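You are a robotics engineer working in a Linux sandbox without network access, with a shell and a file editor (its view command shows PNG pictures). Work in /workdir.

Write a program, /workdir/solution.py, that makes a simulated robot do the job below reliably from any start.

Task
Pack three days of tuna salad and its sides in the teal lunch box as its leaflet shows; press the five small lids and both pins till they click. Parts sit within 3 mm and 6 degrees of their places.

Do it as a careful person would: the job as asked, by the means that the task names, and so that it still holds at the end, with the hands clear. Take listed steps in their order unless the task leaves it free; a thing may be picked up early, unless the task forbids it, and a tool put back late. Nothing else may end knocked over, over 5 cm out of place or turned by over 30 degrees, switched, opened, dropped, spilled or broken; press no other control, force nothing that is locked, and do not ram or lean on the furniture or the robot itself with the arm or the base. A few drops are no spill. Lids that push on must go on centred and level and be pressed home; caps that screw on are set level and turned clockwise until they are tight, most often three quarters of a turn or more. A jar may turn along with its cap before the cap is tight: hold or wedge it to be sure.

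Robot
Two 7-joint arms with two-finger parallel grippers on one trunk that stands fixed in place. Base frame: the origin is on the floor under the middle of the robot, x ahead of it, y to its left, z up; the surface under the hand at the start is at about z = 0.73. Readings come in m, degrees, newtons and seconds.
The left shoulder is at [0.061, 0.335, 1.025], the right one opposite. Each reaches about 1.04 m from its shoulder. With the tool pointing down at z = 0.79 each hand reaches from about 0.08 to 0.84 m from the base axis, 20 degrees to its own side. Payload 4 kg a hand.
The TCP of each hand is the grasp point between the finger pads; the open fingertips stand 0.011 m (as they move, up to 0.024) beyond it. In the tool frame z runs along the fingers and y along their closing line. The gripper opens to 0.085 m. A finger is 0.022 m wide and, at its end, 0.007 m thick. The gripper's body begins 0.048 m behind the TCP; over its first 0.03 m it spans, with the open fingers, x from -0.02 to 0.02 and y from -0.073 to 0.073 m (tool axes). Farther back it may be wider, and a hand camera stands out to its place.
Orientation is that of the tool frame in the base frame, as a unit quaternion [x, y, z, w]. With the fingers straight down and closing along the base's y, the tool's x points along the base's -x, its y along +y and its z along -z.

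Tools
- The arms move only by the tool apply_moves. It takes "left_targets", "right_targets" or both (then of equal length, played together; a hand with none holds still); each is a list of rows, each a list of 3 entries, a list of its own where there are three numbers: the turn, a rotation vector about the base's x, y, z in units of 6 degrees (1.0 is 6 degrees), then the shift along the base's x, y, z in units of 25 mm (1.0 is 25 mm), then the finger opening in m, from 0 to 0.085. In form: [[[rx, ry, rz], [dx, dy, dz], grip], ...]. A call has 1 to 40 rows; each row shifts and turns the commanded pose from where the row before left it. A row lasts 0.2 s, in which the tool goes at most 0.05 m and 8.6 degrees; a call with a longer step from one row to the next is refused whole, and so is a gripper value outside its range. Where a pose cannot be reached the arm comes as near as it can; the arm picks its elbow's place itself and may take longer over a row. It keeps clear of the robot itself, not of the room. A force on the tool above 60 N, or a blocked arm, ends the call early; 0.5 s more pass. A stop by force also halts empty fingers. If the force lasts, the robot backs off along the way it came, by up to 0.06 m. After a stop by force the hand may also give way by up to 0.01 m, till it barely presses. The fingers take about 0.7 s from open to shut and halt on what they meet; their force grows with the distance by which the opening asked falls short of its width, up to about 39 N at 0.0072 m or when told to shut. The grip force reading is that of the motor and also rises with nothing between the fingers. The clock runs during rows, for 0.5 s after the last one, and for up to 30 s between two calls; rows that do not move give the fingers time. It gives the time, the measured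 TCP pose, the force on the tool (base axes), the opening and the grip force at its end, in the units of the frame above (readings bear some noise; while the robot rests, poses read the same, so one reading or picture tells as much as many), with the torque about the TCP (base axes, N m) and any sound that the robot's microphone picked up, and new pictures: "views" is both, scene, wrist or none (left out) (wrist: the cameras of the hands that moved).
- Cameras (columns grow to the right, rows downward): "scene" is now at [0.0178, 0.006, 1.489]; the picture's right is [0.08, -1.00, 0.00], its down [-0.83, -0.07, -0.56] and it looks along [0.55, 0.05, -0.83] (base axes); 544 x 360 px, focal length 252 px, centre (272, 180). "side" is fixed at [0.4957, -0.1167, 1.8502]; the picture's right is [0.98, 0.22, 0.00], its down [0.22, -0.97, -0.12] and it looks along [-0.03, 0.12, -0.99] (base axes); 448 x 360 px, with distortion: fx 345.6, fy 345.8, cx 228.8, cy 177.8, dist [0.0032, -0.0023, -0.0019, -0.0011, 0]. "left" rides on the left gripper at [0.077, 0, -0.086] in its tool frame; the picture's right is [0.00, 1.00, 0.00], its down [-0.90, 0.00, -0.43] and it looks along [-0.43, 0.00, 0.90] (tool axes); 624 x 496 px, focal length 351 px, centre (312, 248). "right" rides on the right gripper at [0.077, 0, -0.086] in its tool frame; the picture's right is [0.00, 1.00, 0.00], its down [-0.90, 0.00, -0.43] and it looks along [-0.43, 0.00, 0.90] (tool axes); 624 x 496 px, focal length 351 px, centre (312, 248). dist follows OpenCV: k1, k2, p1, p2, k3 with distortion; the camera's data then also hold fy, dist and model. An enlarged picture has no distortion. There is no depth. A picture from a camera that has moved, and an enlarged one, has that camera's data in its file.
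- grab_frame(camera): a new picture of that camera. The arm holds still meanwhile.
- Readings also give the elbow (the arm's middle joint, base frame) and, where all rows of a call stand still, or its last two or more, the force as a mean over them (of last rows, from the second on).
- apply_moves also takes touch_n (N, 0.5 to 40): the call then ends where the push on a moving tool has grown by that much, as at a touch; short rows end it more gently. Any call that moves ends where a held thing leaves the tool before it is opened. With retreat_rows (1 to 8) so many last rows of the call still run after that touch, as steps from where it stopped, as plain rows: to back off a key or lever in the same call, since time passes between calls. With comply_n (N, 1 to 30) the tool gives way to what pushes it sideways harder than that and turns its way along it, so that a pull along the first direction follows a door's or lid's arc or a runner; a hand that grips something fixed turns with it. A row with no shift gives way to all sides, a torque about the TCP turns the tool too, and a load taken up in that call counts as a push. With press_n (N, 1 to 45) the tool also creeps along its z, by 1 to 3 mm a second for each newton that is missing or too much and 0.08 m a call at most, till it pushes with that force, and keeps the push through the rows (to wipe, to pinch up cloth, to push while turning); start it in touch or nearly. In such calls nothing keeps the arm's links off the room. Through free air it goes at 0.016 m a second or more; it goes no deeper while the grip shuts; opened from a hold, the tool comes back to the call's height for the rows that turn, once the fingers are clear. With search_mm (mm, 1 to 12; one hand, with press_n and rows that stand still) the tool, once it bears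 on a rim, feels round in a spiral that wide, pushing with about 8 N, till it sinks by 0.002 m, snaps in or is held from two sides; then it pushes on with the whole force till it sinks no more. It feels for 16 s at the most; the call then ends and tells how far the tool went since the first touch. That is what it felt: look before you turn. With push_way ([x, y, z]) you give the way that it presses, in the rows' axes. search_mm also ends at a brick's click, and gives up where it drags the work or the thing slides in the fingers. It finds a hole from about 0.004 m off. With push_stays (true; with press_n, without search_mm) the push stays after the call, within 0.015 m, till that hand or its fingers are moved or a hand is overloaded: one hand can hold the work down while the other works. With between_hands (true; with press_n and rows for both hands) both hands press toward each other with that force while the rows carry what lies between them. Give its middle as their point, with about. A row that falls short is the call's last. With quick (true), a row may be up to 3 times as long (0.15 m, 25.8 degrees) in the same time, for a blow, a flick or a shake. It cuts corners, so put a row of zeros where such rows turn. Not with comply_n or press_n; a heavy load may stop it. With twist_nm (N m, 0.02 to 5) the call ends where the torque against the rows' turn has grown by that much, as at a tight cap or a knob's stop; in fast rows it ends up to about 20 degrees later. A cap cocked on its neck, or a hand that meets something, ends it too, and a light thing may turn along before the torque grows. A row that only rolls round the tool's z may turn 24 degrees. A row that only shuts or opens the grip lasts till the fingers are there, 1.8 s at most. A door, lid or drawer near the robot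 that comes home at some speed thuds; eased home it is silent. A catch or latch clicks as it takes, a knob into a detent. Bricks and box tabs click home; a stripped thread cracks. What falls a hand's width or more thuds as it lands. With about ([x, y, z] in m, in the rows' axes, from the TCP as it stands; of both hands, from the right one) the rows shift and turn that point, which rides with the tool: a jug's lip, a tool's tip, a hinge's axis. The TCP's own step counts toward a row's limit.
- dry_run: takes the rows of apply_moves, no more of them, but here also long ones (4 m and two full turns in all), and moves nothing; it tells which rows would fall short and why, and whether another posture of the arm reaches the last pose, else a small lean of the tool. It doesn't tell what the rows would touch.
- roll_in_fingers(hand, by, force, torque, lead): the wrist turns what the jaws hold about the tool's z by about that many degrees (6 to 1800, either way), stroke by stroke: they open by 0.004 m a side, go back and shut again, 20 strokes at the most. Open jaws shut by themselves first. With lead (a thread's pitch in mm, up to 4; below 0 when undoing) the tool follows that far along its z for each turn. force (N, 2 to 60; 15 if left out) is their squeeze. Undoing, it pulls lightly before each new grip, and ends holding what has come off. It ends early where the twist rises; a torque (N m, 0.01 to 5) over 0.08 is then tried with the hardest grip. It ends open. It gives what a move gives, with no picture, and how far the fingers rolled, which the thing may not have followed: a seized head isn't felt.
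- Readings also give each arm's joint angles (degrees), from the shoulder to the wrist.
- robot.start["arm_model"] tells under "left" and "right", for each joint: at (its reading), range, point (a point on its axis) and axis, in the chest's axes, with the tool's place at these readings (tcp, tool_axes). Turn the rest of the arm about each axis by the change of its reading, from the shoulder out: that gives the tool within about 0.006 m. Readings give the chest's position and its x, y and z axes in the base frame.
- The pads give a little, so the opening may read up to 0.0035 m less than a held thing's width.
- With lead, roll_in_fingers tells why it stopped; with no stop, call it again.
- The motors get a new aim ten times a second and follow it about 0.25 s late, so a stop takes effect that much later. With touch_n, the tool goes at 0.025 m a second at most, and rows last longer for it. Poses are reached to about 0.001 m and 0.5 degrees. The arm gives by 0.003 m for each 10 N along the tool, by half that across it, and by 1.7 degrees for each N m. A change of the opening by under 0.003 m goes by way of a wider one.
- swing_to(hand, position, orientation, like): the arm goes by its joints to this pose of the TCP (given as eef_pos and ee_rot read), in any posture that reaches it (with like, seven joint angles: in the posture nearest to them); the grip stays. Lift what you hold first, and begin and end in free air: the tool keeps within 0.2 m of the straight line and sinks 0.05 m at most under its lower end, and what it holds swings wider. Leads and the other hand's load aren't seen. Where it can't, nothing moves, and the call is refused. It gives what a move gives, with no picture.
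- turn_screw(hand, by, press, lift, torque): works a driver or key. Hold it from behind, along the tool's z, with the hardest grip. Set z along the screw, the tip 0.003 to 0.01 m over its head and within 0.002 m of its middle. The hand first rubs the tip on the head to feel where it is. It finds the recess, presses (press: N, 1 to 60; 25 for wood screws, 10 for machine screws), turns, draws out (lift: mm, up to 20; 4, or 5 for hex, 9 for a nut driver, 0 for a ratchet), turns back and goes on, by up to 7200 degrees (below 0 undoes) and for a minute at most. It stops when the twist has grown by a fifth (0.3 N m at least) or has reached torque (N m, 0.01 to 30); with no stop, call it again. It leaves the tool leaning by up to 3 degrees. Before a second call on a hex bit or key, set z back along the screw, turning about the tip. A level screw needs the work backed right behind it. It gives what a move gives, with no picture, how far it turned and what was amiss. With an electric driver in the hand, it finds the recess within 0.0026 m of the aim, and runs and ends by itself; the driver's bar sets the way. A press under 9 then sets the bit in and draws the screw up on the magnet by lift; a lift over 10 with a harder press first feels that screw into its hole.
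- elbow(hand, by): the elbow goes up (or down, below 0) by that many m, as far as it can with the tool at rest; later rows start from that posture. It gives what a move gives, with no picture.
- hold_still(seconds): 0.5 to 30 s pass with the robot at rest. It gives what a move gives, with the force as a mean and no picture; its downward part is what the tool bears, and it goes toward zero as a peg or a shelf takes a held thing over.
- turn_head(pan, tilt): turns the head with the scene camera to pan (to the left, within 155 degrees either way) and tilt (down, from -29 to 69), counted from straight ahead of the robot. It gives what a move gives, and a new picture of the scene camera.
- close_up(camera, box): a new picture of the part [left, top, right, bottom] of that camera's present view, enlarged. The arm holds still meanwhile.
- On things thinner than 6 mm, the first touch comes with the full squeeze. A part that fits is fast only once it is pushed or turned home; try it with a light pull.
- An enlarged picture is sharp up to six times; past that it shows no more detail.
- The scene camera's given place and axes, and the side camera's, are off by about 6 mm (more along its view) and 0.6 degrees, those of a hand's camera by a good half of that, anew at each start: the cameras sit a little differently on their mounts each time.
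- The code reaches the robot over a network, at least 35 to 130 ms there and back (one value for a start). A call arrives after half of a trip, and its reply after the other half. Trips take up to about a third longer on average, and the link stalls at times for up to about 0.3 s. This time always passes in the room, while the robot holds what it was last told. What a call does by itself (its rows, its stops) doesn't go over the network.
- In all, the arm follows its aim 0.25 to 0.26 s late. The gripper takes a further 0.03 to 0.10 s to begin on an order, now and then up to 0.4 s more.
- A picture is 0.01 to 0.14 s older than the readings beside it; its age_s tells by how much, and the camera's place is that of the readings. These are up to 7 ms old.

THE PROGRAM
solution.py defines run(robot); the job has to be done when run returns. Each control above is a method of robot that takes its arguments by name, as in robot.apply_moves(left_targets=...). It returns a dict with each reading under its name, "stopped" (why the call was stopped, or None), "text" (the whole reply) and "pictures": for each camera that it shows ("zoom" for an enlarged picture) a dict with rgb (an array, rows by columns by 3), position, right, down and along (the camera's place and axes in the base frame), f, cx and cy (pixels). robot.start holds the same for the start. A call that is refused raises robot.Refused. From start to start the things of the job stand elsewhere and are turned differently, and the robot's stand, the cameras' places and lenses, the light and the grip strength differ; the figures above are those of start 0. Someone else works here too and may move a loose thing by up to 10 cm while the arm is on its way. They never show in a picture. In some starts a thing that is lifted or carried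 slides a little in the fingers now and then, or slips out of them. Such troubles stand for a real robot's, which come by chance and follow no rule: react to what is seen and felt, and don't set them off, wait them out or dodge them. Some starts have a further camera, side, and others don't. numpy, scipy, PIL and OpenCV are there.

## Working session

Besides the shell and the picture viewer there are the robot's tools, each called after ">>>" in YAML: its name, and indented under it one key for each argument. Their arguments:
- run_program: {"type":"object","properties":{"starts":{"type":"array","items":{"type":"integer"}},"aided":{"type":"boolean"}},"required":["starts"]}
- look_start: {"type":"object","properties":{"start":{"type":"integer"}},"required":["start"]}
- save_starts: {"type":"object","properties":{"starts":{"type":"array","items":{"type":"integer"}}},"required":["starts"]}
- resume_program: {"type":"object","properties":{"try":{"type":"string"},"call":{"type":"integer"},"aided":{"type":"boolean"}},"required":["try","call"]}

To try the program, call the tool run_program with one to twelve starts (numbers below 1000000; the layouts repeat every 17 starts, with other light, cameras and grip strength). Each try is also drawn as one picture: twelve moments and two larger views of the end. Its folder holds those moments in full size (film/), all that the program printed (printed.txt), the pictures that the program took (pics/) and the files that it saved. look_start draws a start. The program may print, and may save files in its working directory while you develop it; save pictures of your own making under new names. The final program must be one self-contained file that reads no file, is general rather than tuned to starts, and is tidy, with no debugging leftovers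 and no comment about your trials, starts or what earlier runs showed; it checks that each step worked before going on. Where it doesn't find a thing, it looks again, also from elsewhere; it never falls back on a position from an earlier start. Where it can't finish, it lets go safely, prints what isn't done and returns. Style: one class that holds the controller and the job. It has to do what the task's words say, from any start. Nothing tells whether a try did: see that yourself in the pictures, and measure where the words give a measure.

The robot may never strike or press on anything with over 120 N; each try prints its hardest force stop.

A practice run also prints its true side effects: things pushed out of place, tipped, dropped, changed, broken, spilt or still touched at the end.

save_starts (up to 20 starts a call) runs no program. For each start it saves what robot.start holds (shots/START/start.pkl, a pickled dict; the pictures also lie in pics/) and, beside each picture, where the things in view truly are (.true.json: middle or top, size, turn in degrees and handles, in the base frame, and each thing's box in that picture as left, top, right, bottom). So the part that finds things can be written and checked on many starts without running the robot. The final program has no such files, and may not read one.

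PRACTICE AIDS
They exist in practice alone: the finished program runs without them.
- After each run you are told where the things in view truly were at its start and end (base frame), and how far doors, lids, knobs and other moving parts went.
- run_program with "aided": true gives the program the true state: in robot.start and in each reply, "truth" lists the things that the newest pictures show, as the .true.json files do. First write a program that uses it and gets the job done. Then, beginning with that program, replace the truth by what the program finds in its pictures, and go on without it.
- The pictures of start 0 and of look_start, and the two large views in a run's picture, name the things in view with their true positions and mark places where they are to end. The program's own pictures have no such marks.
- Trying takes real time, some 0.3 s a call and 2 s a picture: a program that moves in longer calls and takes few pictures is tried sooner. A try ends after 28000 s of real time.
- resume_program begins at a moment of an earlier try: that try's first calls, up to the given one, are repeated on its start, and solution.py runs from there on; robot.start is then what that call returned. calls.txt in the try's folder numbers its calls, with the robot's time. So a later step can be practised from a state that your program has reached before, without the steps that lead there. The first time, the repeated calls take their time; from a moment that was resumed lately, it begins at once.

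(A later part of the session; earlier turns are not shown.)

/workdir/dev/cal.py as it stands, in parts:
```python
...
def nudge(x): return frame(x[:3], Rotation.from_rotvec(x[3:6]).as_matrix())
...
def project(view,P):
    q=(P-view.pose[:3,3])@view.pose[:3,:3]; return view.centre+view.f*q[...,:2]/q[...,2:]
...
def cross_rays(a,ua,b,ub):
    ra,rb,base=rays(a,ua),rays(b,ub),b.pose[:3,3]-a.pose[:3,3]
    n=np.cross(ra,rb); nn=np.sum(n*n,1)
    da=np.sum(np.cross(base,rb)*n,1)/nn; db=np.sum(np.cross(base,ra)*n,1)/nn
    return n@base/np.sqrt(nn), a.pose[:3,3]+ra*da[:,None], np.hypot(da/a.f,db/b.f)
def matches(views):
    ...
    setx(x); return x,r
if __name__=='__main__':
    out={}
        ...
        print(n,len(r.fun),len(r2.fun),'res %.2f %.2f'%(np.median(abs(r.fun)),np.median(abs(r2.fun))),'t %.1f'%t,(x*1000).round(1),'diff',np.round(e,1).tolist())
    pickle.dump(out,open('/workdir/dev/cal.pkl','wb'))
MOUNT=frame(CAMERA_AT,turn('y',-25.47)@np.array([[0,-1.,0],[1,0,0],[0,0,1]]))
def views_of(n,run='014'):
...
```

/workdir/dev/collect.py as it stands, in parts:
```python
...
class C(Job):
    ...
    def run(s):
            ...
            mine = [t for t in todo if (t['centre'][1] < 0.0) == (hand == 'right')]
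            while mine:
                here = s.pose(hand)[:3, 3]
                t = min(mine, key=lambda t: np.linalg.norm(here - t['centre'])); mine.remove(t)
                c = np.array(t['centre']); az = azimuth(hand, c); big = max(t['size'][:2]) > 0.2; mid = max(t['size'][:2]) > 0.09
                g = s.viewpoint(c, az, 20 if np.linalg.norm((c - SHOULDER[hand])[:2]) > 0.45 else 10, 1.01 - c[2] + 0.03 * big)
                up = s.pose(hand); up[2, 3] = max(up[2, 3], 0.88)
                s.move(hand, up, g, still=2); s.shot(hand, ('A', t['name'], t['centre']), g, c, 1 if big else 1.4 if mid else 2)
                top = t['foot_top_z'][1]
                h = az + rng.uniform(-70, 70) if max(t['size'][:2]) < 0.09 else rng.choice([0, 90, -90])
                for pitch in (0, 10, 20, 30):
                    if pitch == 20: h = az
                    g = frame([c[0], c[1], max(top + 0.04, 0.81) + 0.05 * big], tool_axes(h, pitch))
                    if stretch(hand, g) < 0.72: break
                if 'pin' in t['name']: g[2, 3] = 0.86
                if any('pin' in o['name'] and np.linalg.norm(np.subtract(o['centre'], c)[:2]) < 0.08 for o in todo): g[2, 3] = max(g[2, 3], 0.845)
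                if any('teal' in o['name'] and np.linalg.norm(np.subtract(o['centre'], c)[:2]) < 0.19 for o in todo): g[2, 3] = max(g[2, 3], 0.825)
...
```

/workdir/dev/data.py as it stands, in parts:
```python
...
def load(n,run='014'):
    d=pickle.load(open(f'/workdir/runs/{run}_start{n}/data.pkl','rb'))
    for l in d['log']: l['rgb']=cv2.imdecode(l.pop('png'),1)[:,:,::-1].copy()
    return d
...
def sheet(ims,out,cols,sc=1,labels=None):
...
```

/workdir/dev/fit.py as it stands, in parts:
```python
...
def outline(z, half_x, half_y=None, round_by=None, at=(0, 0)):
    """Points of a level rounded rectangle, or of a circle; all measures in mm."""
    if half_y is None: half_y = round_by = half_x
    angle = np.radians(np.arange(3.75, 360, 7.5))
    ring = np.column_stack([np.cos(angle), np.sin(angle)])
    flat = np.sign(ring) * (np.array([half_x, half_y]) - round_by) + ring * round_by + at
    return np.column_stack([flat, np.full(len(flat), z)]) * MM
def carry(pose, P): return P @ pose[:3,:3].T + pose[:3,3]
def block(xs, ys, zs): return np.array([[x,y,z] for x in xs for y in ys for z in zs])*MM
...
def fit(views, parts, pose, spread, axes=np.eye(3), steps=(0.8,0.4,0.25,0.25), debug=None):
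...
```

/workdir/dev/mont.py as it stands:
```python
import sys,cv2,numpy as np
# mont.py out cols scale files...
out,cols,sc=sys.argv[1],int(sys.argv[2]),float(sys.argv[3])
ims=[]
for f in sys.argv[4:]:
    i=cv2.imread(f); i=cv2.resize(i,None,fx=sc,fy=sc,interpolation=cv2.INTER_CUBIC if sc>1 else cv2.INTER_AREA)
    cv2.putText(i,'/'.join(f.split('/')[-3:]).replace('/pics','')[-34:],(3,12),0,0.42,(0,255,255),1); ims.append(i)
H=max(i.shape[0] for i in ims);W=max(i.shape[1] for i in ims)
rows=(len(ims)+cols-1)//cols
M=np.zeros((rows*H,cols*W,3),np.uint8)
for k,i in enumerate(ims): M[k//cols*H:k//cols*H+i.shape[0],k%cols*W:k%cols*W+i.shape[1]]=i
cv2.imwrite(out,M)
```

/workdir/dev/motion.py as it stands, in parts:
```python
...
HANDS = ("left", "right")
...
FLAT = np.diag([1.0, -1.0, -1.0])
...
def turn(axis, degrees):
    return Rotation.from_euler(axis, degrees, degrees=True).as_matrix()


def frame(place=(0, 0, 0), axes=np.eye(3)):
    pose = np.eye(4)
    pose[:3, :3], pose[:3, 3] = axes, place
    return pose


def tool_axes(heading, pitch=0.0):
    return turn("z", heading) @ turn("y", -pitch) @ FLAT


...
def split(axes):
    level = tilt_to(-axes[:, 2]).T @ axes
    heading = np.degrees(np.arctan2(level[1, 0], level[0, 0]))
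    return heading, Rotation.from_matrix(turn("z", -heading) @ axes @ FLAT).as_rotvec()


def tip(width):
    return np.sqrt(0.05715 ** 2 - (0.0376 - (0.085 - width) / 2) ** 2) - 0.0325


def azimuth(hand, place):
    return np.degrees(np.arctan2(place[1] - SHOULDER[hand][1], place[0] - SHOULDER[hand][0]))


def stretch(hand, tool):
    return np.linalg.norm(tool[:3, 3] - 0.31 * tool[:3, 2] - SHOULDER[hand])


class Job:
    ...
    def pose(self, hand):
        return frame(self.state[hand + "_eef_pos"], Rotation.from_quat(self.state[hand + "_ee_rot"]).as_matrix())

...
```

View /tmp/a.png

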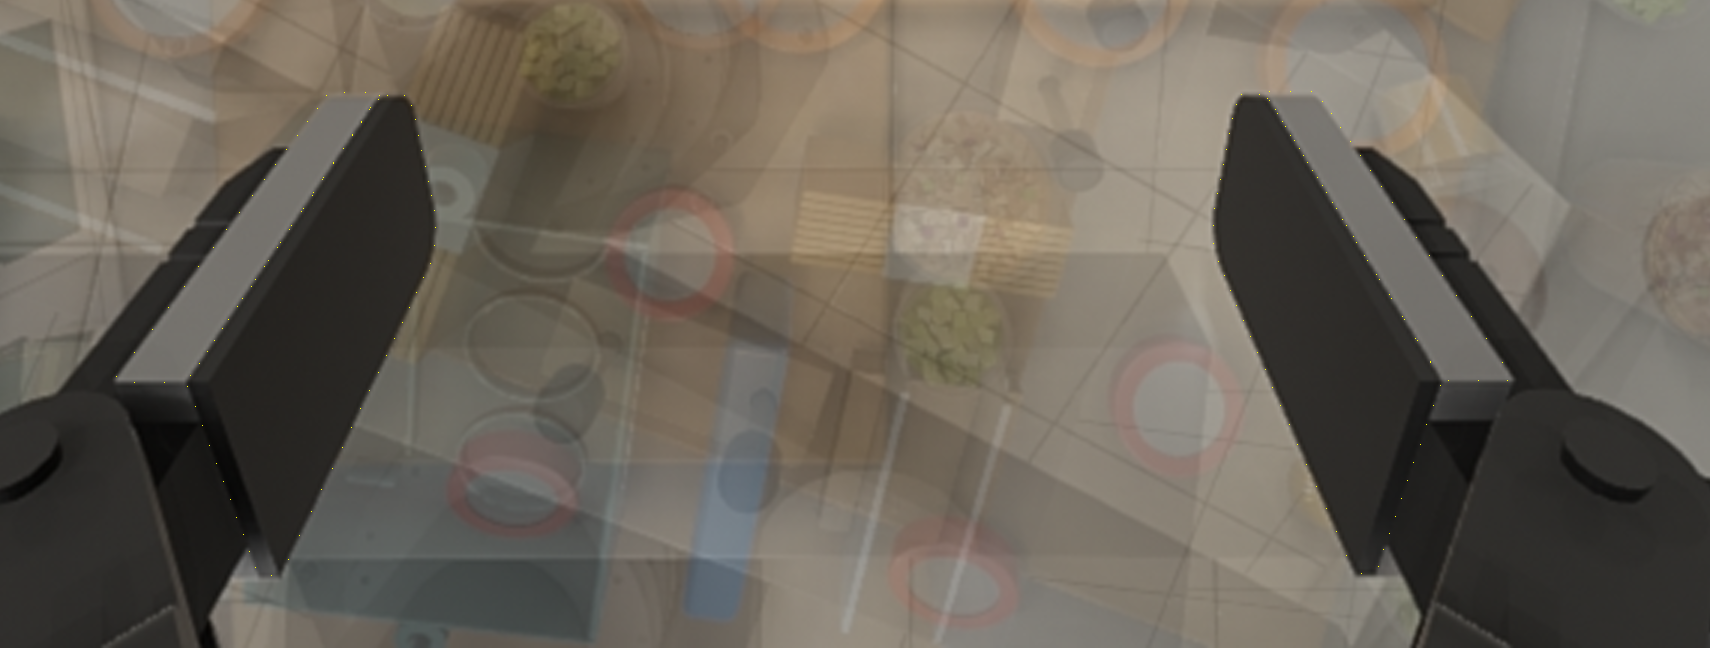

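```bash
cd /workdir/dev; cat > build_views.py <<'E'
from fit import *
np.set_printoptions(suppress=True,linewidth=170)
def pads(w,a=1.7,b=6.9,x=10.8,z0=-26.0,z1=11.0,r=3.7,c=0):
    o=[]
    for s in(-1,1):
        o.append((block([x],[s*(w/2+a),s*(w/2+b)],[z0,z1-r*0.6]),(0.33,0.33,0.33)))
        o.append((np.vstack([block([-x,x],[s*(w/2+c),s*(w/2+a)],[z0,z1-r]),block([r*.3-x,x-r*.3],[s*(w/2+c),s*(w/2+a)],[z1-r*.3]),block([r-x,x-r],[s*(w/2+c),s*(w/2+a)],[z1])]),(-0.33,-0.33,-0.33)))
    return o
def full_cal(V):
    M=matches(V); piv={}
    def setx(x):
        for v in V: v.pose=v.given@nudge(x.reshape(2,6)[HANDS.index(v.hand)])
    def res(x):
        setx(x); o=[g/s for g,X,s in (cross_rays(*m) for m in M)]
        r=np.concatenate(o); r=np.sign(r)*np.sqrt(np.log1p((r/fs)**2))*fs
        return np.concatenate([r/0.5,x*np.tile([250]*3+[150]*3,2)]+[carry(MOUNT@nudge(x[6*k:6*k+6]),p)/0.0001 for k,p in piv.items()])
    x=np.zeros(12); fs=1.5; x=least_squares(res,x,x_scale=1e-3).x; fs=0.4; white={}
    for k,hand in enumerate(HANDS):
        W=[v for v in V if v.hand==hand]; v=SimpleNamespace(**vars(W[0])); v.image=np.mean([w.rgb for w in W],0).astype(np.float32); v.clear=np.ones(v.rgb.shape[:2],np.uint8)
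        v.pose=MOUNT@nudge(x[6*k:6*k+6]); T,sc,_=fit([v],pads(v.width*1000),np.eye(4),[3,3,4,.2,.2,.2],steps=(0.6,0.31,0.15,0.15))
        piv[k]=(np.linalg.inv(v.pose)@T)[:3,3]
        uv=project(v,carry(T,block([10.8],[-47,47],[-20,-15,-10,-5,0]))).round().astype(int); white[hand]=(v.image[uv[:,1],uv[:,0]].mean(0),round(sc,2))
    x=least_squares(res,x,x_scale=1e-3).x
    return x,white
if __name__=='__main__':
    cal=pickle.load(open('/workdir/dev/cal.pkl','rb')); out={}
    for n in STARTS:
        V,truth=views_of(n); x,white=full_cal(V[:12]); x2=cal[n][1]; out[n]=x
        for P in (np.array([0,0.035,0.13]),np.array([0,0,0.25])):
            print(n,np.round([(nudge(x[k:k+6])[:3]@np.r_[P,1]-nudge(x2[k:k+6])[:3]@np.r_[P,1])*1000 for k in(0,6)],1).tolist(),end=' ')
        print()
        for hand in HANDS:
            px=np.vstack([cv2.blur(v.rgb,(3,3))[:298:4,::4].reshape(-1,3) for v in V[:12] if v.hand==hand]).astype(float); px=px[(px.max(1)<245)&(px.min(1)>60)]
            ch=np.log(px[:,[0,2]]/px[:,1:2]); w=white[hand][0]; c=np.log(w[[0,2]]/w[1]); c0=c
            for it in range(8): c=ch[np.linalg.norm(ch-c,axis=1)<0.08].mean(0)
            print('    ',hand,white[hand][0].round(),white[hand][1],c0.round(3),c.round(3),np.median(px[np.linalg.norm(ch-c,axis=1)<0.08],0))
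    pickle.dump(out,open('/workdir/dev/cal2.pkl','wb'))
E
time python3 build_views.py
```

```text
1 [[0.1, -0.1, 0.2], [0.4, 0.0, 0.1]] 1 [[0.1, -0.1, 0.2], [0.2, 0.0, 0.1]] 
     left [116. 112. 105.] 0.93 [ 0.031 -0.068] [ 0.019 -0.057] [170. 167. 158.]
     right [126. 126. 117.] 0.91 [-0.002 -0.069] [-0.002 -0.072] [153. 154. 144.]
2 [[-0.2, 0.2, 0.2], [0.0, 0.1, 1.1]] 2 [[-0.1, 0.1, 0.2], [-0.0, 0.0, 1.1]] 
     left [129. 127. 123.] 0.89 [ 0.011 -0.03 ] [ 0.004 -0.031] [185. 183. 176.]
     right [131. 129. 124.] 0.9 [ 0.012 -0.039] [ 0.008 -0.041] [170. 169. 162.]
4 [[0.0, 0.0, -0.6], [0.3, 0.4, -0.6]] 4 [[-0.0, -0.0, -0.6], [0.2, 0.1, -0.7]] 
     left [113. 107. 103.] 0.93 [ 0.06  -0.036] [ 0.057 -0.058] [151. 143. 135.]
     right [118. 115. 110.] 0.92 [ 0.024 -0.046] [ 0.024 -0.058] [149. 146. 138.]
5 [[0.4, 0.1, 0.5], [-0.0, 0.4, 1.5]] 5 [[0.3, 0.1, 0.5], [0.0, 0.2, 1.4]] 
     left [118. 120. 121.] 0.93 [-0.016  0.008] [-0.016 -0.002] [152. 154. 154.]
     right [124. 125. 128.] 0.91 [-0.013  0.022] [-0.014  0.014] [160. 162. 164.]
6 [[0.2, -0.3, 0.2], [0.1, 0.0, -0.3]] 6 [[0.1, -0.2, 0.2], [0.0, -0.0, -0.3]] 
     left [124. 132. 135.] 0.91 [-0.067  0.02 ] [-0.064  0.003] [169. 180. 180.]
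     right [122. 125. 126.] 0.93 [-0.025  0.003] [-0.024 -0.014] [157. 161. 159.]
8 [[0.2, 0.3, 0.4], [-0.1, 0.6, 0.6]] 8 [[0.2, 0.2, 0.4], [-0.0, 0.4, 0.6]] 
     left [139. 132. 124.] 0.93 [ 0.048 -0.06 ] [ 0.045 -0.073] [173. 165. 154.]
     right [133. 127. 119.] 0.92 [ 0.045 -0.062] [ 0.045 -0.069] [166. 159. 149.]
9 [[-0.1, 0.0, -0.2], [0.1, 0.2, 0.0]] 9 [[0.0, 0.0, -0.2], [0.0, 0.1, -0.0]] 
     left [132. 120. 109.] 0.94 [ 0.094 -0.096] [ 0.091 -0.106] [184. 168. 151.]
     right [120. 127. 129.] 0.91 [-0.058  0.011] [-0.055 -0.002] [156. 166. 166.]
10 [[0.0, 0.1, -0.6], [0.1, 0.0, -0.0]] 10 [[-0.0, -0.1, -0.7], [0.0, -0.1, -0.1]] 
     left [110. 112. 110.] 0.86 [-0.023 -0.017] [-0.026 -0.018] [153. 158. 155.]
     right [130. 136. 136.] 0.91 [-0.049 -0.005] [-0.046 -0.014] [160. 168. 165.]
13 [[0.0, -0.0, 0.8], [-0.0, 0.2, 0.3]] 13 [[0.1, 0.0, 0.8], [0.0, 0.1, 0.3]] 
     left [132. 133. 124.] 0.95 [-0.008 -0.066] [ 0.002 -0.08 ] [165. 166. 153.]
     right [141. 139. 130.] 0.91 [ 0.018 -0.065] [ 0.02  -0.077] [183. 180. 166.]
15 [[-0.0, 0.2, 0.2], [0.0, 0.0, 0.1]] 15 [[-0.0, 0.2, 0.1], [-0.1, -0.1, 0.1]] 
     left [146. 136. 124.] 0.87 [ 0.066 -0.093] [ 0.058 -0.11 ] [192. 181. 163.]
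     right [139. 128. 119.] 0.93 [ 0.087 -0.067] [ 0.085 -0.08 ] [172. 158. 147.]
real	0m42.506s
user	0m51.909s
sys	0m2.196s
```

```bash
cd /workdir/dev; cat > cache.py <<'E'
from build_views import *
def get(n,cache={}):
    V,truth=views_of(n); x=pickle.load(open('/workdir/dev/cal2.pkl','rb'))[n]
    for k,hand in enumerate(HANDS):
        W=[v for v in V if v.hand==hand]
        for v in W: v.pose=v.given@nudge(x[6*k:6*k+6])
        v=W[0]; uv=project(v,carry(v.tool,block([10.8],[-47,47],[-20,-15,-10,-5,0]))).round().astype(int)
        white=np.mean([w.rgb[uv[:,1],uv[:,0]] for w in W[:6]],(0,1))
        for v in W:
            v.image=(v.rgb*(128/white)).astype(np.float32); v.clear=np.ones(v.rgb.shape[:2],np.uint8)
            for part in hand_parts(v.width): 
                cv2.fillConvexPoly(v.clear,cv2.convexHull(project(v,carry(v.tool,part)).round().astype(np.int32)),0)
    return V,truth
def hand_parts(width):
    w=width*500; t=tip(width)*1000; o=[]
    for s in(-1,1):
        o.append(block([-12,12],[s*(w-1),s*(w+8)],[t+1,t-38]))
        o.append(block([-9,9],[s*w,s*(w+15)],[t-6,t-45]))
        o.append(np.vstack([block([-15,15],[s*(w+3),s*(w+20)],[t-36]),block([-20,20],[s*(w-2),s*(w+36)],[t-50]),block([-20,20],[s*5,s*73],[-65])]))
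    o.append(block([-38,38],[-40,40],[-52,-80]))
    return o
if __name__=='__main__':
    import collections
    S=collections.defaultdict(list)
    for n in STARTS:
        V,truth=get(n)
        if n==4: sheet([(v.rgb*(0.5+0.5*v.clear[...,None])) for v in V[6:8]],'/tmp/a.png',2)
        H=[cv2.cvtColor(cv2.GaussianBlur(v.image,(0,0),0.8)/255,cv2.COLOR_RGB2HSV) for v in V[:12]]
        for v,h in zip(V,H):
            g=v.image.mean(2); hp=np.abs(cv2.GaussianBlur(g,(0,0),0.7)-cv2.GaussianBlur(g,(0,0),2.0))/(cv2.GaussianBlur(g,(0,0),2.0)+10)
            h=np.dstack([h,cv2.GaussianBlur(hp,(0,0),2)*10])
            def samp(name,P):
                uv=project(v,P).round().astype(int); ok=(uv[:,0]>=0)&(uv[:,0]<624)&(uv[:,1]>=0)&(uv[:,1]<496); uv=uv[ok]; uv=uv[v.clear[uv[:,1],uv[:,0]]>0]
                S[name].append(h[uv[:,1],uv[:,0]])
            for t in truth[:16]:
                T=frame(t['centre'],turn('z',t['yaw'])); nm=t['name']; top=t['size'][2]*500
                if t['tilt']>60: samp('lying '+nm,carry(frame(t['centre']),np.vstack([outline(0,r) for r in(2,5)]))); continue
                if t['tilt']>5: continue
                if 'tub lid' in nm: samp(nm,carry(T,outline(top,26.3))); samp('window',carry(T,outline(top,12)))
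                elif 'tuna' in nm: samp(nm,carry(T,np.vstack([outline(top-6,r) for r in(8,16)])))
                elif 'pot' in nm: samp(nm,carry(T,np.vstack([outline(top-6,r) for r in(4,9)])))
                elif 'ice' in nm: samp(nm,carry(T,outline(top,60,5,1)))
                elif 'divider' in nm: samp(nm,carry(T,outline(top,0.2,60,0.1)))
                elif 'cracker' in nm: samp(nm,carry(T,np.vstack([outline(top,10,10,9,(s*33,0)) for s in(-1,1)]))); samp('band',carry(T,outline(top,10)))
                elif 'teal' in nm:
                    samp(nm,carry(T,outline(top,70,40,40)))
                elif 'green' in nm: samp(nm,carry(T,outline(top,70,40,40)))
                elif 'box lid' in nm: samp(nm,carry(T,outline(-5,70,45,40))); samp('handle',carry(T,outline(top,30,3,3)))
                if 'cracker' in nm: samp('wood',carry(frame([t['centre'][0]+0.09,t['centre'][1]-0.0,0.742]),outline(0,10)))
    for k,s in S.items():
        s=np.vstack(s); s[:,0]=np.where(s[:,0]>345,s[:,0]-360,s[:,0]); q=np.percentile(s,[5,25,50,75,95],axis=0)
        print('%-24s'%k,'H',q[:,0].round().astype(int),'S',q[:,1].round(2),'V',q[:,2].round(2),'T',q[:,3].round(2))
E
python3 cache.py
```

```text
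teal lunch box           H [182 184 186 187 188] S [0.34 0.42 0.48 0.61 0.77] V [0.15 0.25 0.32 0.38 0.45] T [0.04 0.06 0.16 0.54 1.36]
ice pack                 H [205 210 211 212 213] S [0.31 0.56 0.68 0.69 0.7 ] V [0.79 0.92 0.97 1.03 1.11] T [0.03 0.07 0.1  0.14 0.24]
tuna salad tub           H [16 27 30 33 42] S [0.22 0.28 0.31 0.35 0.4 ] V [0.61 0.71 0.78 0.84 0.92] T [0.4  0.56 0.69 0.86 1.14]
green upper tier         H [127 135 137 139 144] S [0.14 0.19 0.22 0.25 0.29] V [0.47 0.66 0.75 0.84 0.94] T [0.02 0.04 0.11 0.35 0.98]
tier divider             H [ 17  33 204 220 258] S [0.01 0.03 0.04 0.07 0.12] V [0.85 0.94 0.99 1.03 1.12] T [0.8  1.01 1.22 1.5  1.81]
mayonnaise pot           H [ 36  51  61  89 218] S [0.03 0.08 0.13 0.19 0.26] V [0.87 0.96 1.   1.03 1.06] T [0.01 0.02 0.03 0.06 0.19]
mustard pot              H [43 44 45 46 51] S [0.32 0.68 0.8  0.85 0.88] V [0.83 0.88 0.93 0.97 1.02] T [0.03 0.06 0.1  0.17 0.33]
diced celery pot         H [76 78 80 81 83] S [0.3  0.36 0.41 0.47 0.52] V [0.55 0.67 0.74 0.81 0.89] T [0.5  0.72 0.9  1.1  1.45]
diced onion pot          H [282 323 326 327 330] S [0.08 0.2  0.41 0.49 0.55] V [0.45 0.54 0.61 0.72 0.95] T [0.62 0.94 1.22 1.51 1.85]
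cracker stack            H [28 30 31 32 35] S [0.07 0.23 0.38 0.47 0.53] V [0.3  0.46 0.56 0.67 0.8 ] T [0.03 0.06 0.11 0.35 0.74]
band                     H [  2  38 209 221 247] S [0.01 0.03 0.05 0.07 0.15] V [0.92 1.   1.03 1.05 1.16] T [0.01 0.01 0.03 0.08 0.27]
wood                     H [ 29  31  32  42 185] S [0.27 0.35 0.39 0.46 0.71] V [0.16 0.36 0.52 0.63 0.74] T [0.03 0.06 0.09 0.34 0.77]
lunch box lid            H [183 184 185 186 188] S [0.25 0.34 0.45 0.51 0.54] V [0.46 0.56 0.63 0.7  0.8 ] T [0.01 0.01 0.02 0.02 0.03]
handle                   H [134 136 138 139 156] S [0.13 0.21 0.23 0.25 0.26] V [0.65 0.8  0.91 0.96 1.  ] T [0.07 0.11 0.18 0.26 0.4 ]
salad tub lid            H [23 25 26 28 33] S [0.24 0.41 0.6  0.7  0.76] V [0.81 0.9  0.95 1.   1.04] T [0.19 0.28 0.37 0.49 0.85]
window                   H [ -5  10  18 247 329] S [0.01 0.02 0.04 0.05 0.09] V [0.64 0.73 0.78 0.85 1.07] T [0.01 0.01 0.02 0.03 0.08]
lying mustard pot        H [ 40  40  41  44 150] S [0.07 0.38 0.45 0.48 0.5 ] V [0.7  0.84 0.88 0.93 1.  ] T [0.02 0.09 0.2  0.37 0.5 ]
lying diced onion pot    H [324 324 325 325 331] S [0.07 0.24 0.25 0.25 0.26] V [0.64 0.7  0.76 0.82 0.98] T [0.06 0.08 0.14 0.3  0.58]
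lying diced celery pot   H [67 84 85 88 95] S [0.08 0.21 0.26 0.29 0.32] V [0.78 0.8  0.83 0.89 0.97] T [0.02 0.06 0.18 0.34 0.57]
```

View /tmp/a.png

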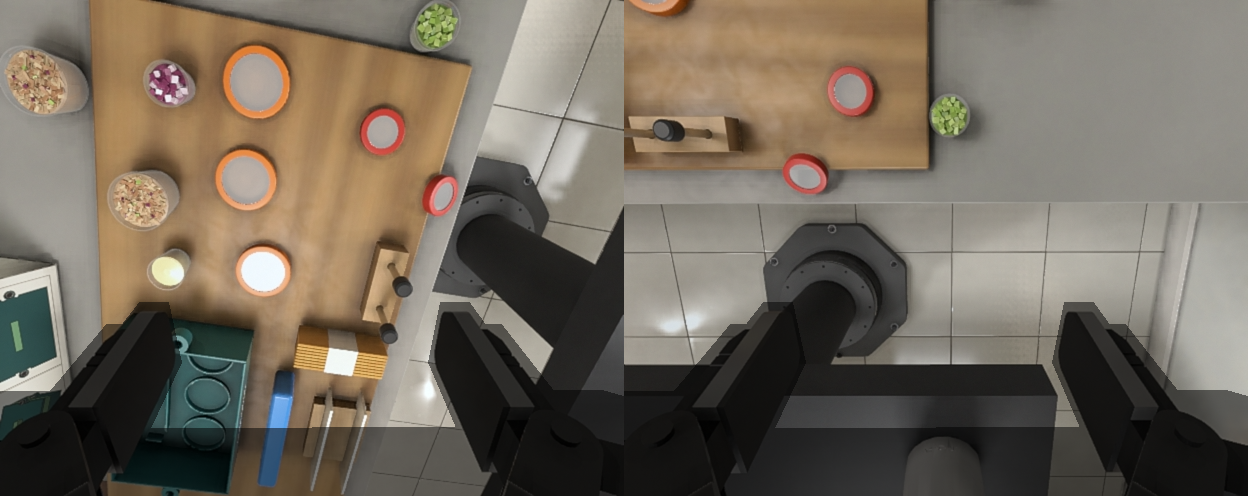

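```bash
cd /workdir/dev; sed -i 's/o.append(block(\[-38,38\],\[-40,40\],\[-52,-80\]))/o.append(block([-20,20],[-40,40],[-48,-80]))/; s/block(\[-20,20\],\[s\*5,s\*73\],\[-65\])/block([-20,20],[s*20,s*73],[-65])/' cache.py; cat > t3.py <<'E'
from cache import *
def level(view,image,corner,cell,size,z):
    R=view.pose[:3,:3].T; K=np.array([[view.f,0,view.centre[0]],[0,view.f,view.centre[1]],[0,0,1]])
    H=K@np.column_stack([R[:,1]*cell,R[:,0]*cell,R@(np.r_[corner,z]-view.pose[:3,3])])
    return cv2.warpPerspective(image,H,size[::-1],flags=cv2.INTER_LINEAR|cv2.WARP_INVERSE_MAP)
def relief(views,corner,cell,size,zs):
    fine=[]
    for v in views:
        g=np.log(v.image.mean(2)+15); h=cv2.GaussianBlur(g,(0,0),1.0)-cv2.GaussianBlur(g,(0,0),3.0)
        h=h/np.sqrt(cv2.GaussianBlur(h*h,(0,0),3)+0.012**2); c=cv2.erode(v.clear,np.ones((9,9))).astype(np.float32)
        fine.append(np.dstack([h*c,c]))
    best=np.zeros(size,np.float32); top=np.zeros(size,np.float32)
    for z in zs:
        S=Q=N=0
        for v,f in zip(views,fine):
            w=level(v,f,corner,cell,size,z); S=S+w[...,0]; Q=Q+w[...,0]**2; N=N+w[...,1]
        c=cv2.blur((S*S-Q)/(N*(N-1)+2),(5,5))*(N>2.5)
        top[c>best]=z; best=np.maximum(best,c)
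    return top,best
if __name__=='__main__':
    ims=[]
    for n in (4,10):
        V,truth=get(n); t=time.time()
        top,best=relief(V[:12],np.array([0.25,-0.5]),0.002,(325,625),np.arange(0.727,0.90,0.003)); print(time.time()-t)
        col=cv2.applyColorMap(np.clip((top-0.72)/0.12*255,0,255).astype(np.uint8),cv2.COLORMAP_JET)[...,::-1]*(best>0.3)[...,None]
        o=[level(v,np.dstack([v.image,np.ones_like(v.clear)])*v.clear[...,None],np.array([0.25,-0.5]),0.002,(325,625),0.75) for v in V[:12]]; o=sum(o); 
        ims+=[col[::-1,::-1],(o[...,:3]/(o[...,3:]+1e-3))[::-1,::-1]]
    sheet(ims,'/tmp/a.png',2,1.5)
E
python3 t3.py
```

```text
5.481518507003784
4.892547845840454
```

View /tmp/a.png

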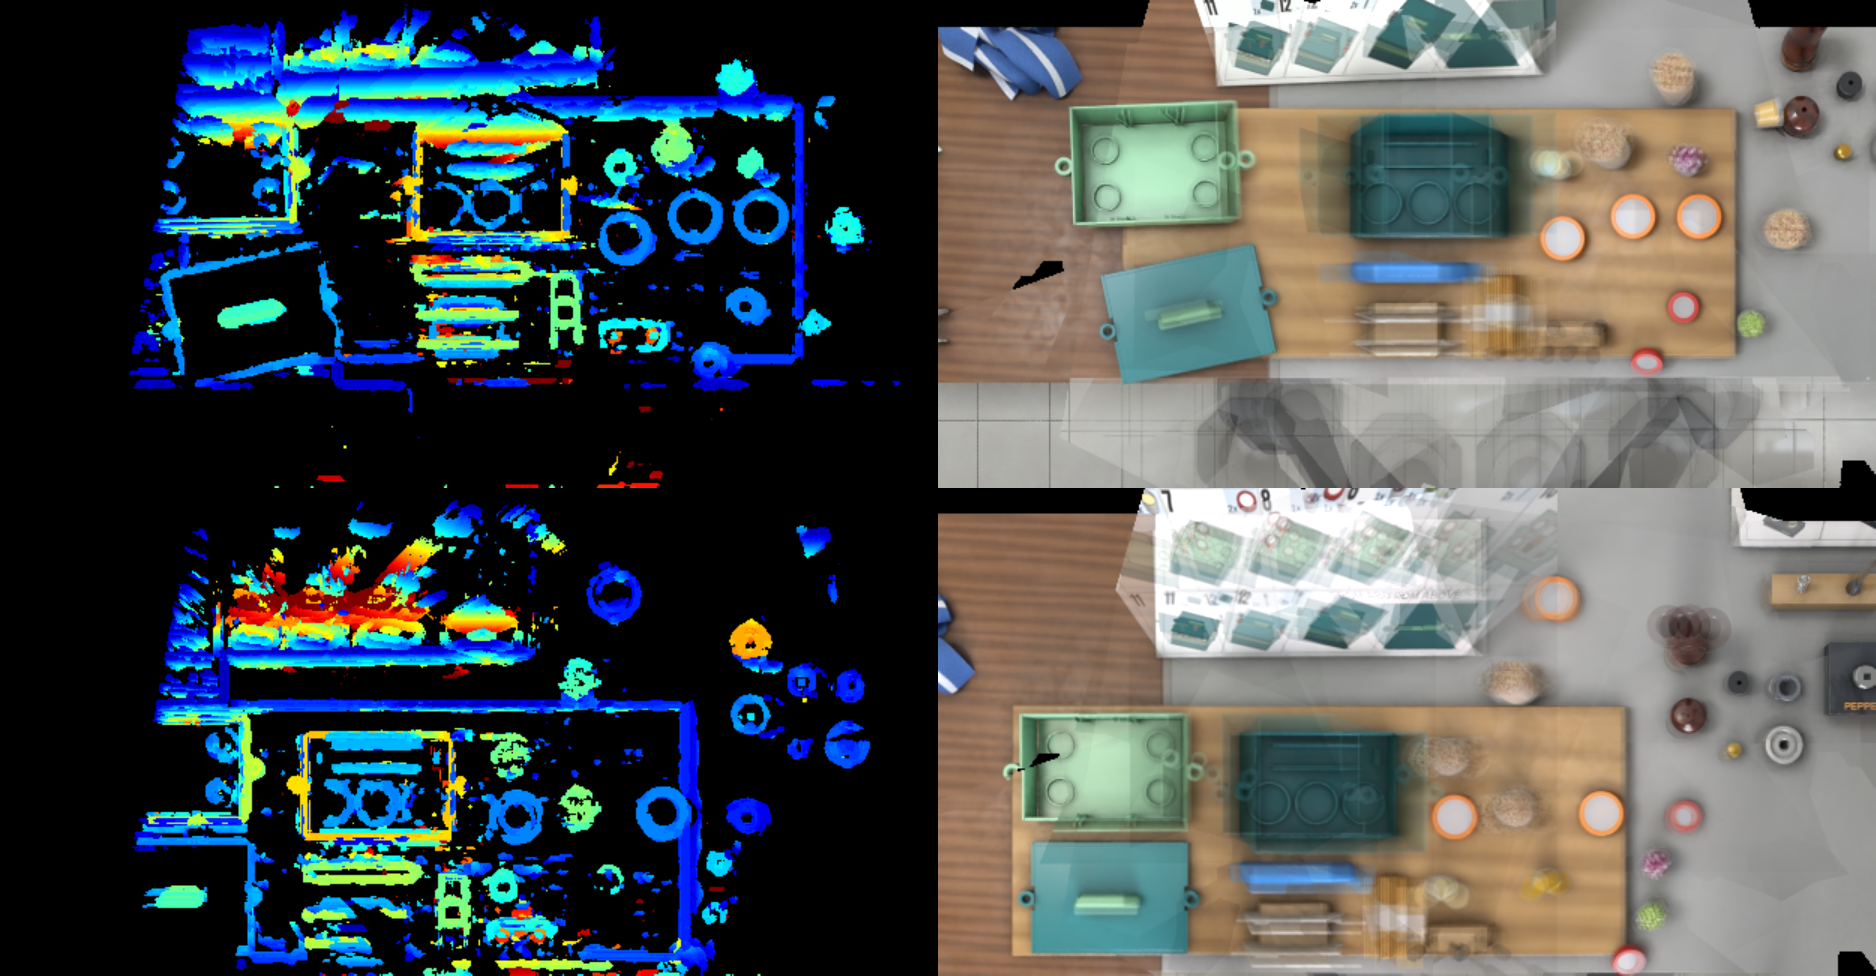

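```bash
cd /workdir/dev; cat > t4.py <<'E'
from cache import *
V,_=get(4); clear=cv2.erode(V[0].clear,np.ones((25,25))); clear[:12]=clear[-12:]=0; clear[:,:12]=clear[:,-12:]=0
xs=np.arange(0.27,0.86,0.025); ys=np.arange(-0.48,0.73,0.025); G=np.stack(np.meshgrid(xs,ys,indexing='ij'),-1); P=np.dstack([G,np.full(G.shape[:2],0.765)]).reshape(-1,3)
wgt=np.where(P[:,1]<0.2,1.0,np.where(P[:,0]<0.76,0.5,0.1))
C=[]
for hand in HANDS:
  for x in np.arange(0.35,0.76,0.05):
    for y in np.arange(-0.6,0.71,0.05):
      for h in (-90,-45,0,45,90):
        for p in (0,15,30,40):
            T=frame([x,y,1.02],tool_axes(h,p)); w=T[:3,3]-0.31*T[:3,2]
            if not 0.40<stretch(hand,T)<0.67 or abs(h-azimuth(hand,w))>105 or x>0.66 or w[0]<0.25 or abs(azimuth(hand,w))>60: continue
            v=SimpleNamespace(pose=T@MOUNT,f=351.1,centre=np.array([312,248])); uv=project(v,P).round().astype(int)
            ok=(uv[:,0]>=0)&(uv[:,0]<624)&(uv[:,1]>=0)&(uv[:,1]<496); ok[ok]=clear[uv[ok,1],uv[ok,0]]>0
            d=(P-v.pose[:3,3]); s=d[:,:2]/-d[:,2:]; ok&=np.linalg.norm(s,axis=1)<1.0
            C.append(((hand,round(x,2),round(y,2),h,p),np.column_stack([np.ones(len(P)),s,s*s,s[:,0]*s[:,1]]).astype(np.float32)*ok[:,None]))
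print(len(C)); A=np.array([c[1] for c in C])
def val(S):
    n=S[...,0]+1e-6; a=S[...,3]-S[...,1]**2/n; b=S[...,4]-S[...,2]**2/n; c=S[...,5]-S[...,1]*S[...,2]/n
    lam=(a+b)/2-np.sqrt((a-b)**2/4+c*c); return ((1-np.exp(-lam/0.12))+1.5*(1-np.exp(-n/2.0)))@wgt/wgt.sum()
rng=np.random.default_rng(0); side={h:np.array([i for i,c in enumerate(C) if c[0][0]==h]) for h in HANDS}; best=None
for rep in range(3):
    hs=['left']*6+['right']*8; S=[rng.choice(side[h]) for h in hs]
    for it in range(5):
        for k,h in enumerate(hs):
            base=A[S].sum(0)-A[S[k]]; S[k]=side[h][np.argmax(val(base+A[side[h]]))]
    s=val(A[S].sum(0)); print(s)
    if best is None or s>best[0]: best=(s,list(S))
S=best[1]
for c in sorted([C[i][0] for i in S],key=lambda c:(c[0],c[3],c[2])): print(tuple(float(x) if not isinstance(x,(str,int)) else x for x in c))
n=A[S].sum(0)[:,0].reshape(G.shape[:2]).round().astype(int)
for r in n[::-2,::-1]: print(''.join('%x'%k for k in r))
E
time python3 t4.py
```

```text
2884
1.9670271346109578
1.9987525964575854
1.9768740422186935
('left', 0.55, -0.15, -90, 30)
('left', 0.55, 0.25, -90, 30)
('left', 0.4, 0.6, -45, 30)
('left', 0.65, 0.05, 0, 15)
('left', 0.5, 0.0, 45, 40)
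('left', 0.6, 0.4, 90, 30)
('right', 0.55, -0.3, -90, 15)
('right', 0.65, -0.4, 0, 15)
('right', 0.65, -0.2, 0, 15)
('right', 0.4, -0.45, 45, 30)
('right', 0.35, -0.25, 90, 15)
('right', 0.55, -0.1, 90, 30)
('right', 0.35, 0.0, 90, 30)
('right', 0.4, 0.35, 90, 40)
0111111111111111122222224455544445655544444442221
0111111111111000122234444455555445664554444444433
0222222221111000112334444455555543455454444555554
1222223333322223233234444555555554445544455555554
1222333333333234444345555666667756667777666665554
1223333333333334455434455666666746777876565555554
1233333333333255554334456666545667676776564444454
0233333333333355566334455555545657666665554444444
1333333333333234445444554555556786766665666555554
2333333333333323344344433334443443323334444444443
1233333333333333244434433333333444333344444444443
0122333222333333244233333333333335544444443334433
real	0m33.248s
user	0m45.088s
sys	0m9.615s
```

```bash
cd /workdir/dev; python3 - <<'E'
s=open('t4.py').read()
a=s.index('C=[]'); b=s.index('print(len(C))')
s=s[:a]+'''C=[]
def cover(hand,x,y,h,p):
    T=frame([x,y,1.02],tool_axes(h,p)); w=T[:3,3]-0.31*T[:3,2]
    if not 0.40<stretch(hand,T)<0.68 or abs(h-azimuth(hand,w))>105 or x>0.66 or w[0]<0.25 or abs(azimuth(hand,w))>55: return None
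    v=SimpleNamespace(pose=T@MOUNT,f=351.1,centre=np.array([312,248])); uv=project(v,P).round().astype(int)
    ok=(uv[:,0]>=0)&(uv[:,0]<624)&(uv[:,1]>=0)&(uv[:,1]<496); ok[ok]=clear[uv[ok,1],uv[ok,0]]>0
    d=(P-v.pose[:3,3]); s=d[:,:2]/-d[:,2:]; ok&=np.linalg.norm(s,axis=1)<1.0
    return np.column_stack([np.ones(len(P)),s,s*s,s[:,0]*s[:,1]]).astype(np.float32)*ok[:,None]
for x in np.arange(0.35,0.76,0.05):
    for y in np.arange(-0.6,0.06,0.05):
      for h in (-90,-45,0,45,90):
        for p in (0,15,30,40):
            a,b=cover('right',x,y,h,p),cover('left',x,0.15-y,-h,p)
            if a is not None and b is not None: C.append((('right',round(x,2),round(y,2),h,p),a+b))
'''+s[b:]
s=s.replace("hs=['left']*6+['right']*8","hs=['right']*8").replace('range(3):','range(8):')
exec(s)
E
```

```text
995
2.0579787350300722
2.048840664340533
2.036351999349939
2.0293331615499617
2.028383548168159
2.046382750971084
2.0358495794685165
2.0294723364475176
('right', 0.55, -0.45, -90, 0)
('right', 0.35, -0.35, -90, 15)
('right', 0.65, -0.3, 0, 15)
('right', 0.65, -0.05, 0, 15)
('right', 0.5, -0.3, 45, 0)
('right', 0.5, -0.25, 45, 30)
('right', 0.35, -0.1, 90, 15)
('right', 0.55, -0.05, 90, 30)
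1111112222333333322344444444445433233333332222211
2222222333443333333455544444445554333333344332222
2222234443433333333455544444445554333333334344322
2233444445433333333555644444466554333333335444444
3333445556666564555777765445567777555565666655544
3444333445666644345777775766677777443456665544334
2433333456664444445667666767766766443444566544333
1222334555644444356555556767655555643444456555433
1233334455666665766565556787555566667666666554433
1333333333444443334443444665444444333444445333333
1223333333434433333434444445444444333334444333333
0222233333323333334444433444334444333333234333332
```

```bash
cd /workdir
cd dev; cat > t5.py <<'E'
from cache import *
import collections,os
BLUE=(0,0,1)
def cup(h,rim,collar,base,fill,ftop,fbase):
    return [(np.vstack([outline(h,rim),outline(h-collar,rim),outline(0,base)]),BLUE),(outline(fill,ftop),None)]
def lid(h,r,rnd,win,zw):
    return [(np.vstack([outline(h,r-rnd),outline(h-rnd*0.3,r-rnd*0.3),outline(h-rnd,r),outline(0,r)]),None),(outline(zw,win),None)]
def ears(z,y,R,r): return [(outline(z,k,at=(0,s*y)),None) for s in(-1,1) for k in(R,r)]
def box(h,hx,hy,wall,ey,R,r,zr,rx,ry,rr): return [(outline(h,hx,hy,0.3),None),(outline(h,hx-wall,hy-wall,0.3),None)]+ears(h,ey,R,r)+[(outline(zr,rr,at=(rx,k*ry)),None) for k in(-1,0,1)]
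def tier(h,hx,hy,wall,ey,R,r,zr,rx,ry,rr): return [(outline(h,hx,hy,0.3),None),(outline(h,hx-wall,hy-wall,0.3),None)]+ears(h,ey,R,r)+[(outline(zr,rr,at=(a*rx,b*ry)),None) for a in(-1,1) for b in(-1,1)]
def slab(z0,z1,hx,hy,r):
    return np.vstack([outline(z,hx-d,hy-d,max(r-d,0.05)) for z,d in((z0,r),(z0+.3*r,.3*r),(z0+r,0),(z1-r,0),(z1-.3*r,.3*r),(z1,r))])
def cover(h,hx,hy,ze,ey,R,r,zh,ax,ay,ar,z0): return [(slab(0,h,hx,hy,0.3),None),(slab(z0,zh,ax,ay,ar),None)]+ears(ze,ey,R,r)
def ice(h,hx,hy,r): return [(slab(0,h,hx,hy,r),(-0.5,0,0.5))]
def divider(h,hx,hy): return [(slab(0,h,hx,hy,0.1),None),(outline(h,hx,hy,0.1),None)]
def crackers(h,hx,hy,bx,by): return [(slab(0,h,hx,hy,0.3),None),(outline(h,bx,by,0.1),BLUE)]
MODELS={'tuna salad tub':(cup,[41,27,5,22.5,32,23.5,21]),'mayonnaise pot':(cup,[34,17.8,5,14.5,27,15.3,13]),'mustard pot':(cup,[34,17.8,5,14.5,27,15.3,13]),'diced celery pot':(cup,[34,17.8,5,14.5,27,15.3,13]),'diced onion pot':(cup,[34,17.8,5,14.5,27,15.3,13]),
 'salad tub lid':(lid,[10,29.5,1.5,23,9.5]),'teal lunch box':(box,[58,70.2,100.3,2.4,109,10.6,5.1,10,-24,63.5,26]),'green upper tier':(tier,[47,70.2,100.3,2.4,109,10.6,6,10,31,66.3,17]),
 'lunch box lid':(cover,[10,74,104.3,14,109,10.6,5.5,33,7,39,1.5,14]),'ice pack':(ice,[44,12,75,3]),'tier divider':(divider,[39,1.5,66.5]),'cracker stack':(crackers,[37,16,50,16,16])}
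def cases():
    if os.path.exists('/tmp/cases.pkl'): return pickle.load(open('/tmp/cases.pkl','rb'))
    C=collections.defaultdict(list)
    for n in STARTS:
        V,truth=get(n)
        for a,b in zip(V[12::2],V[13::2]):
            t=[t for t in b.truth if t['name']==a.tag[1] and np.linalg.norm(np.subtract(t['centre'],a.tag[2]))<0.002]
            if not t: continue
            t=t[0]
            for v in(a,b): v.image=v.image.astype(np.float16); v.truth=None; v.rgb=None
            C[t['name']].append((n,t,[a,b]))
    pickle.dump(C,open('/tmp/cases.pkl','wb')); return C
def start_pose(t):
    yaw=t['yaw'] if 'divider' in t['name'] else t['yaw']+90
    return frame([*t['centre'][:2],t['foot_top_z'][0]],turn('z',yaw))
if __name__=='__main__':
    C=cases()
    for name in sys.argv[1:]:
        name=[k for k in MODELS if name in k][0]; f,p=MODELS[name]; p=np.array(p,float)
        L=[c for c in C[name] if c[1]['tilt']<2][:10]
        for n,t,W in L:
            for v in W: v.image=v.image.astype(np.float32)
        P=[fit(W,f(*p),start_pose(t),[3,3,1,1,1,1])[0] for n,t,W in L]
        def cost(p,show=False):
            R=[fit(W,f(*p),frame([*T[:2,3],start_pose(t)[2,3]],turn('z',split(T[:3,:3]@FLAT)[0])),[1,1,.1,.1,.1,.3],steps=(0.25,)) for T,(n,t,W) in zip(P,L)]
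            if show:
                E=np.array([r[0][:3,3]-start_pose(t)[:3,3] for r,(n,t,W) in zip(R,L)])*1000
                print(name,np.round(p,2).tolist(),np.mean([r[1] for r in R]).round(3),E.mean(0).round(2),E.std(0).round(2))
            return -np.mean([r[1] for r in R])
        c=cost(p,True)
        for st in (0.8,0.4,0.2):
            for i in range(len(p)):
                for sg in (1,-1):
                    moved=False
                    for rep in range(4):
                        q=p.copy(); q[i]+=sg*st; cq=cost(q)
                        if cq<c-3e-4: p,c,moved=q,cq,True
                        else: break
                    if moved: break
        cost(p,True)
        for n,t,W in L:
            for v in W: v.image=None
E
time python3 t5.py tuna mayo mustard celery onion "tub lid" teal green "box lid" ice divider cracker
```

```text
tuna salad tub [41.0, 27.0, 5.0, 22.5, 32.0, 23.5, 21.0] 0.654 [ 0.19 -0.   -0.01] [0.27 0.26 0.04]
tuna salad tub [41.0, 27.0, 3.8, 23.3, 30.6, 21.7, 21.0] 0.745 [0.12 0.01 0.01] [0.23 0.36 0.06]
mayonnaise pot [34.0, 17.8, 5.0, 14.5, 27.0, 15.3, 13.0] 0.606 [-0.08  0.22  0.06] [0.24 0.23 0.01]
mayonnaise pot [34.6, 17.8, 6.6, 14.3, 27.8, 15.9, 13.0] 0.869 [ 0.14  0.18 -0.04] [0.26 0.21 0.05]
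mustard pot [34.0, 17.8, 5.0, 14.5, 27.0, 15.3, 13.0] 0.606 [-0.14  0.06  0.06] [0.15 0.29 0.01]
mustard pot [34.6, 17.8, 6.6, 14.3, 27.0, 15.9, 13.0] 0.857 [0.01 0.09 0.02] [0.13 0.22 0.06]
diced celery pot [34.0, 17.8, 5.0, 14.5, 27.0, 15.3, 13.0] 0.666 [ 0.05 -0.08  0.04] [0.19 0.36 0.01]
diced celery pot [34.6, 17.8, 6.6, 14.3, 29.2, 15.9, 13.0] 0.805 [ 0.17  0.01 -0.01] [0.16 0.31 0.03]
diced onion pot [34.0, 17.8, 5.0, 14.5, 27.0, 15.3, 13.0] 0.691 [ 0.03 -0.12  0.04] [0.25 0.26 0.01]
diced onion pot [34.4, 18.0, 6.4, 14.3, 26.8, 15.9, 13.0] 0.822 [ 0.11 -0.07 -0.02] [0.17 0.25 0.02]
salad tub lid [10.0, 29.5, 1.5, 23.0, 9.5] 0.794 [0.07 0.12 0.04] [0.26 0.26 0.06]
salad tub lid [10.2, 29.5, 1.5, 23.4, 8.7] 0.914 [0.01 0.14 0.03] [0.27 0.27 0.1 ]
teal lunch box [58.0, 70.2, 100.3, 2.4, 109.0, 10.6, 5.1, 10.0, -24.0, 63.5, 26.0] 0.755 [-0.1  -0.03 -0.38] [0.22 0.33 0.1 ]
teal lunch box [57.0, 70.2, 100.1, 2.0, 109.4, 10.6, 5.1, 10.4, -23.8, 62.7, 26.2] 0.823 [-0.07 -0.04 -0.02] [0.22 0.34 0.14]
green upper tier [47.0, 70.2, 100.3, 2.4, 109.0, 10.6, 6.0, 10.0, 31.0, 66.3, 17.0] 0.821 [-0.05 -0.02 -0.3 ] [0.22 0.37 0.08]
green upper tier [46.4, 70.0, 99.9, 2.0, 109.0, 10.6, 6.2, 10.2, 31.0, 65.9, 16.8] 0.868 [-0.02 -0.01  0.19] [0.22 0.35 0.08]
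lunch box lid [10.0, 74.0, 104.3, 14.0, 109.0, 10.6, 5.5, 33.0, 7.0, 39.0, 1.5, 14.0] 0.789 [-0.13 -0.33 -0.26] [0.32 0.34 0.1 ]
lunch box lid [9.4, 73.8, 103.9, 13.4, 109.0, 10.6, 6.3, 31.8, 6.8, 39.4, 1.3, 14.0] 0.851 [-0.13 -0.25  0.16] [0.31 0.28 0.08]Traceback (most recent call last):
  File "/workdir/dev/t5.py", line 41, in <module>
    for v in W: v.image=v.image.astype(np.float32)
                        ^^^^^^^^^^^^^^
AttributeError: 'NoneType' object has no attribute 'astype'

real	1m50.405s
user	1m53.037s
sys	0m3.270s
```

```bash
cd /workdir/dev; time python3 t5.py "ice pack" divider cracker; cd ..; P=runs/009_start0/pics; Q=runs/011_start0/pics; python3 dev/mont.py /tmp/a.png 4 0.75 $P/111_left.png $P/161_right.png $P/183_left.png $P/188_left.png $P/224_left.png $P/226_left.png $P/244_left.png $Q/285_left.png
```

```text
ice pack [44.0, 12.0, 75.0, 3.0] 0.575 [-0.08 -0.25 -0.06] [0.26 0.85 0.04]
ice pack [43.4, 12.0, 74.6, 4.4] 0.815 [-0.04  0.    0.05] [0.23 0.25 0.09]
tier divider [39.0, 1.5, 66.5] 0.686 [-0.44  0.12 -0.01] [0.87 0.38 0.05]
tier divider [38.4, 1.5, 66.9] 0.703 [-0.44  0.09  0.  ] [0.91 0.43 0.03]
cracker stack [37.0, 16.0, 50.0, 16.0, 16.0] 0.394 [-0.02  0.18  0.03] [0.44 0.27 0.02]
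cracker stack [37.2, 15.8, 50.0, 16.0, 16.2] 0.428 [-0.1   0.16  0.03] [0.26 0.25 0.03]
real	0m12.600s
user	0m13.207s
sys	0m0.990s
```

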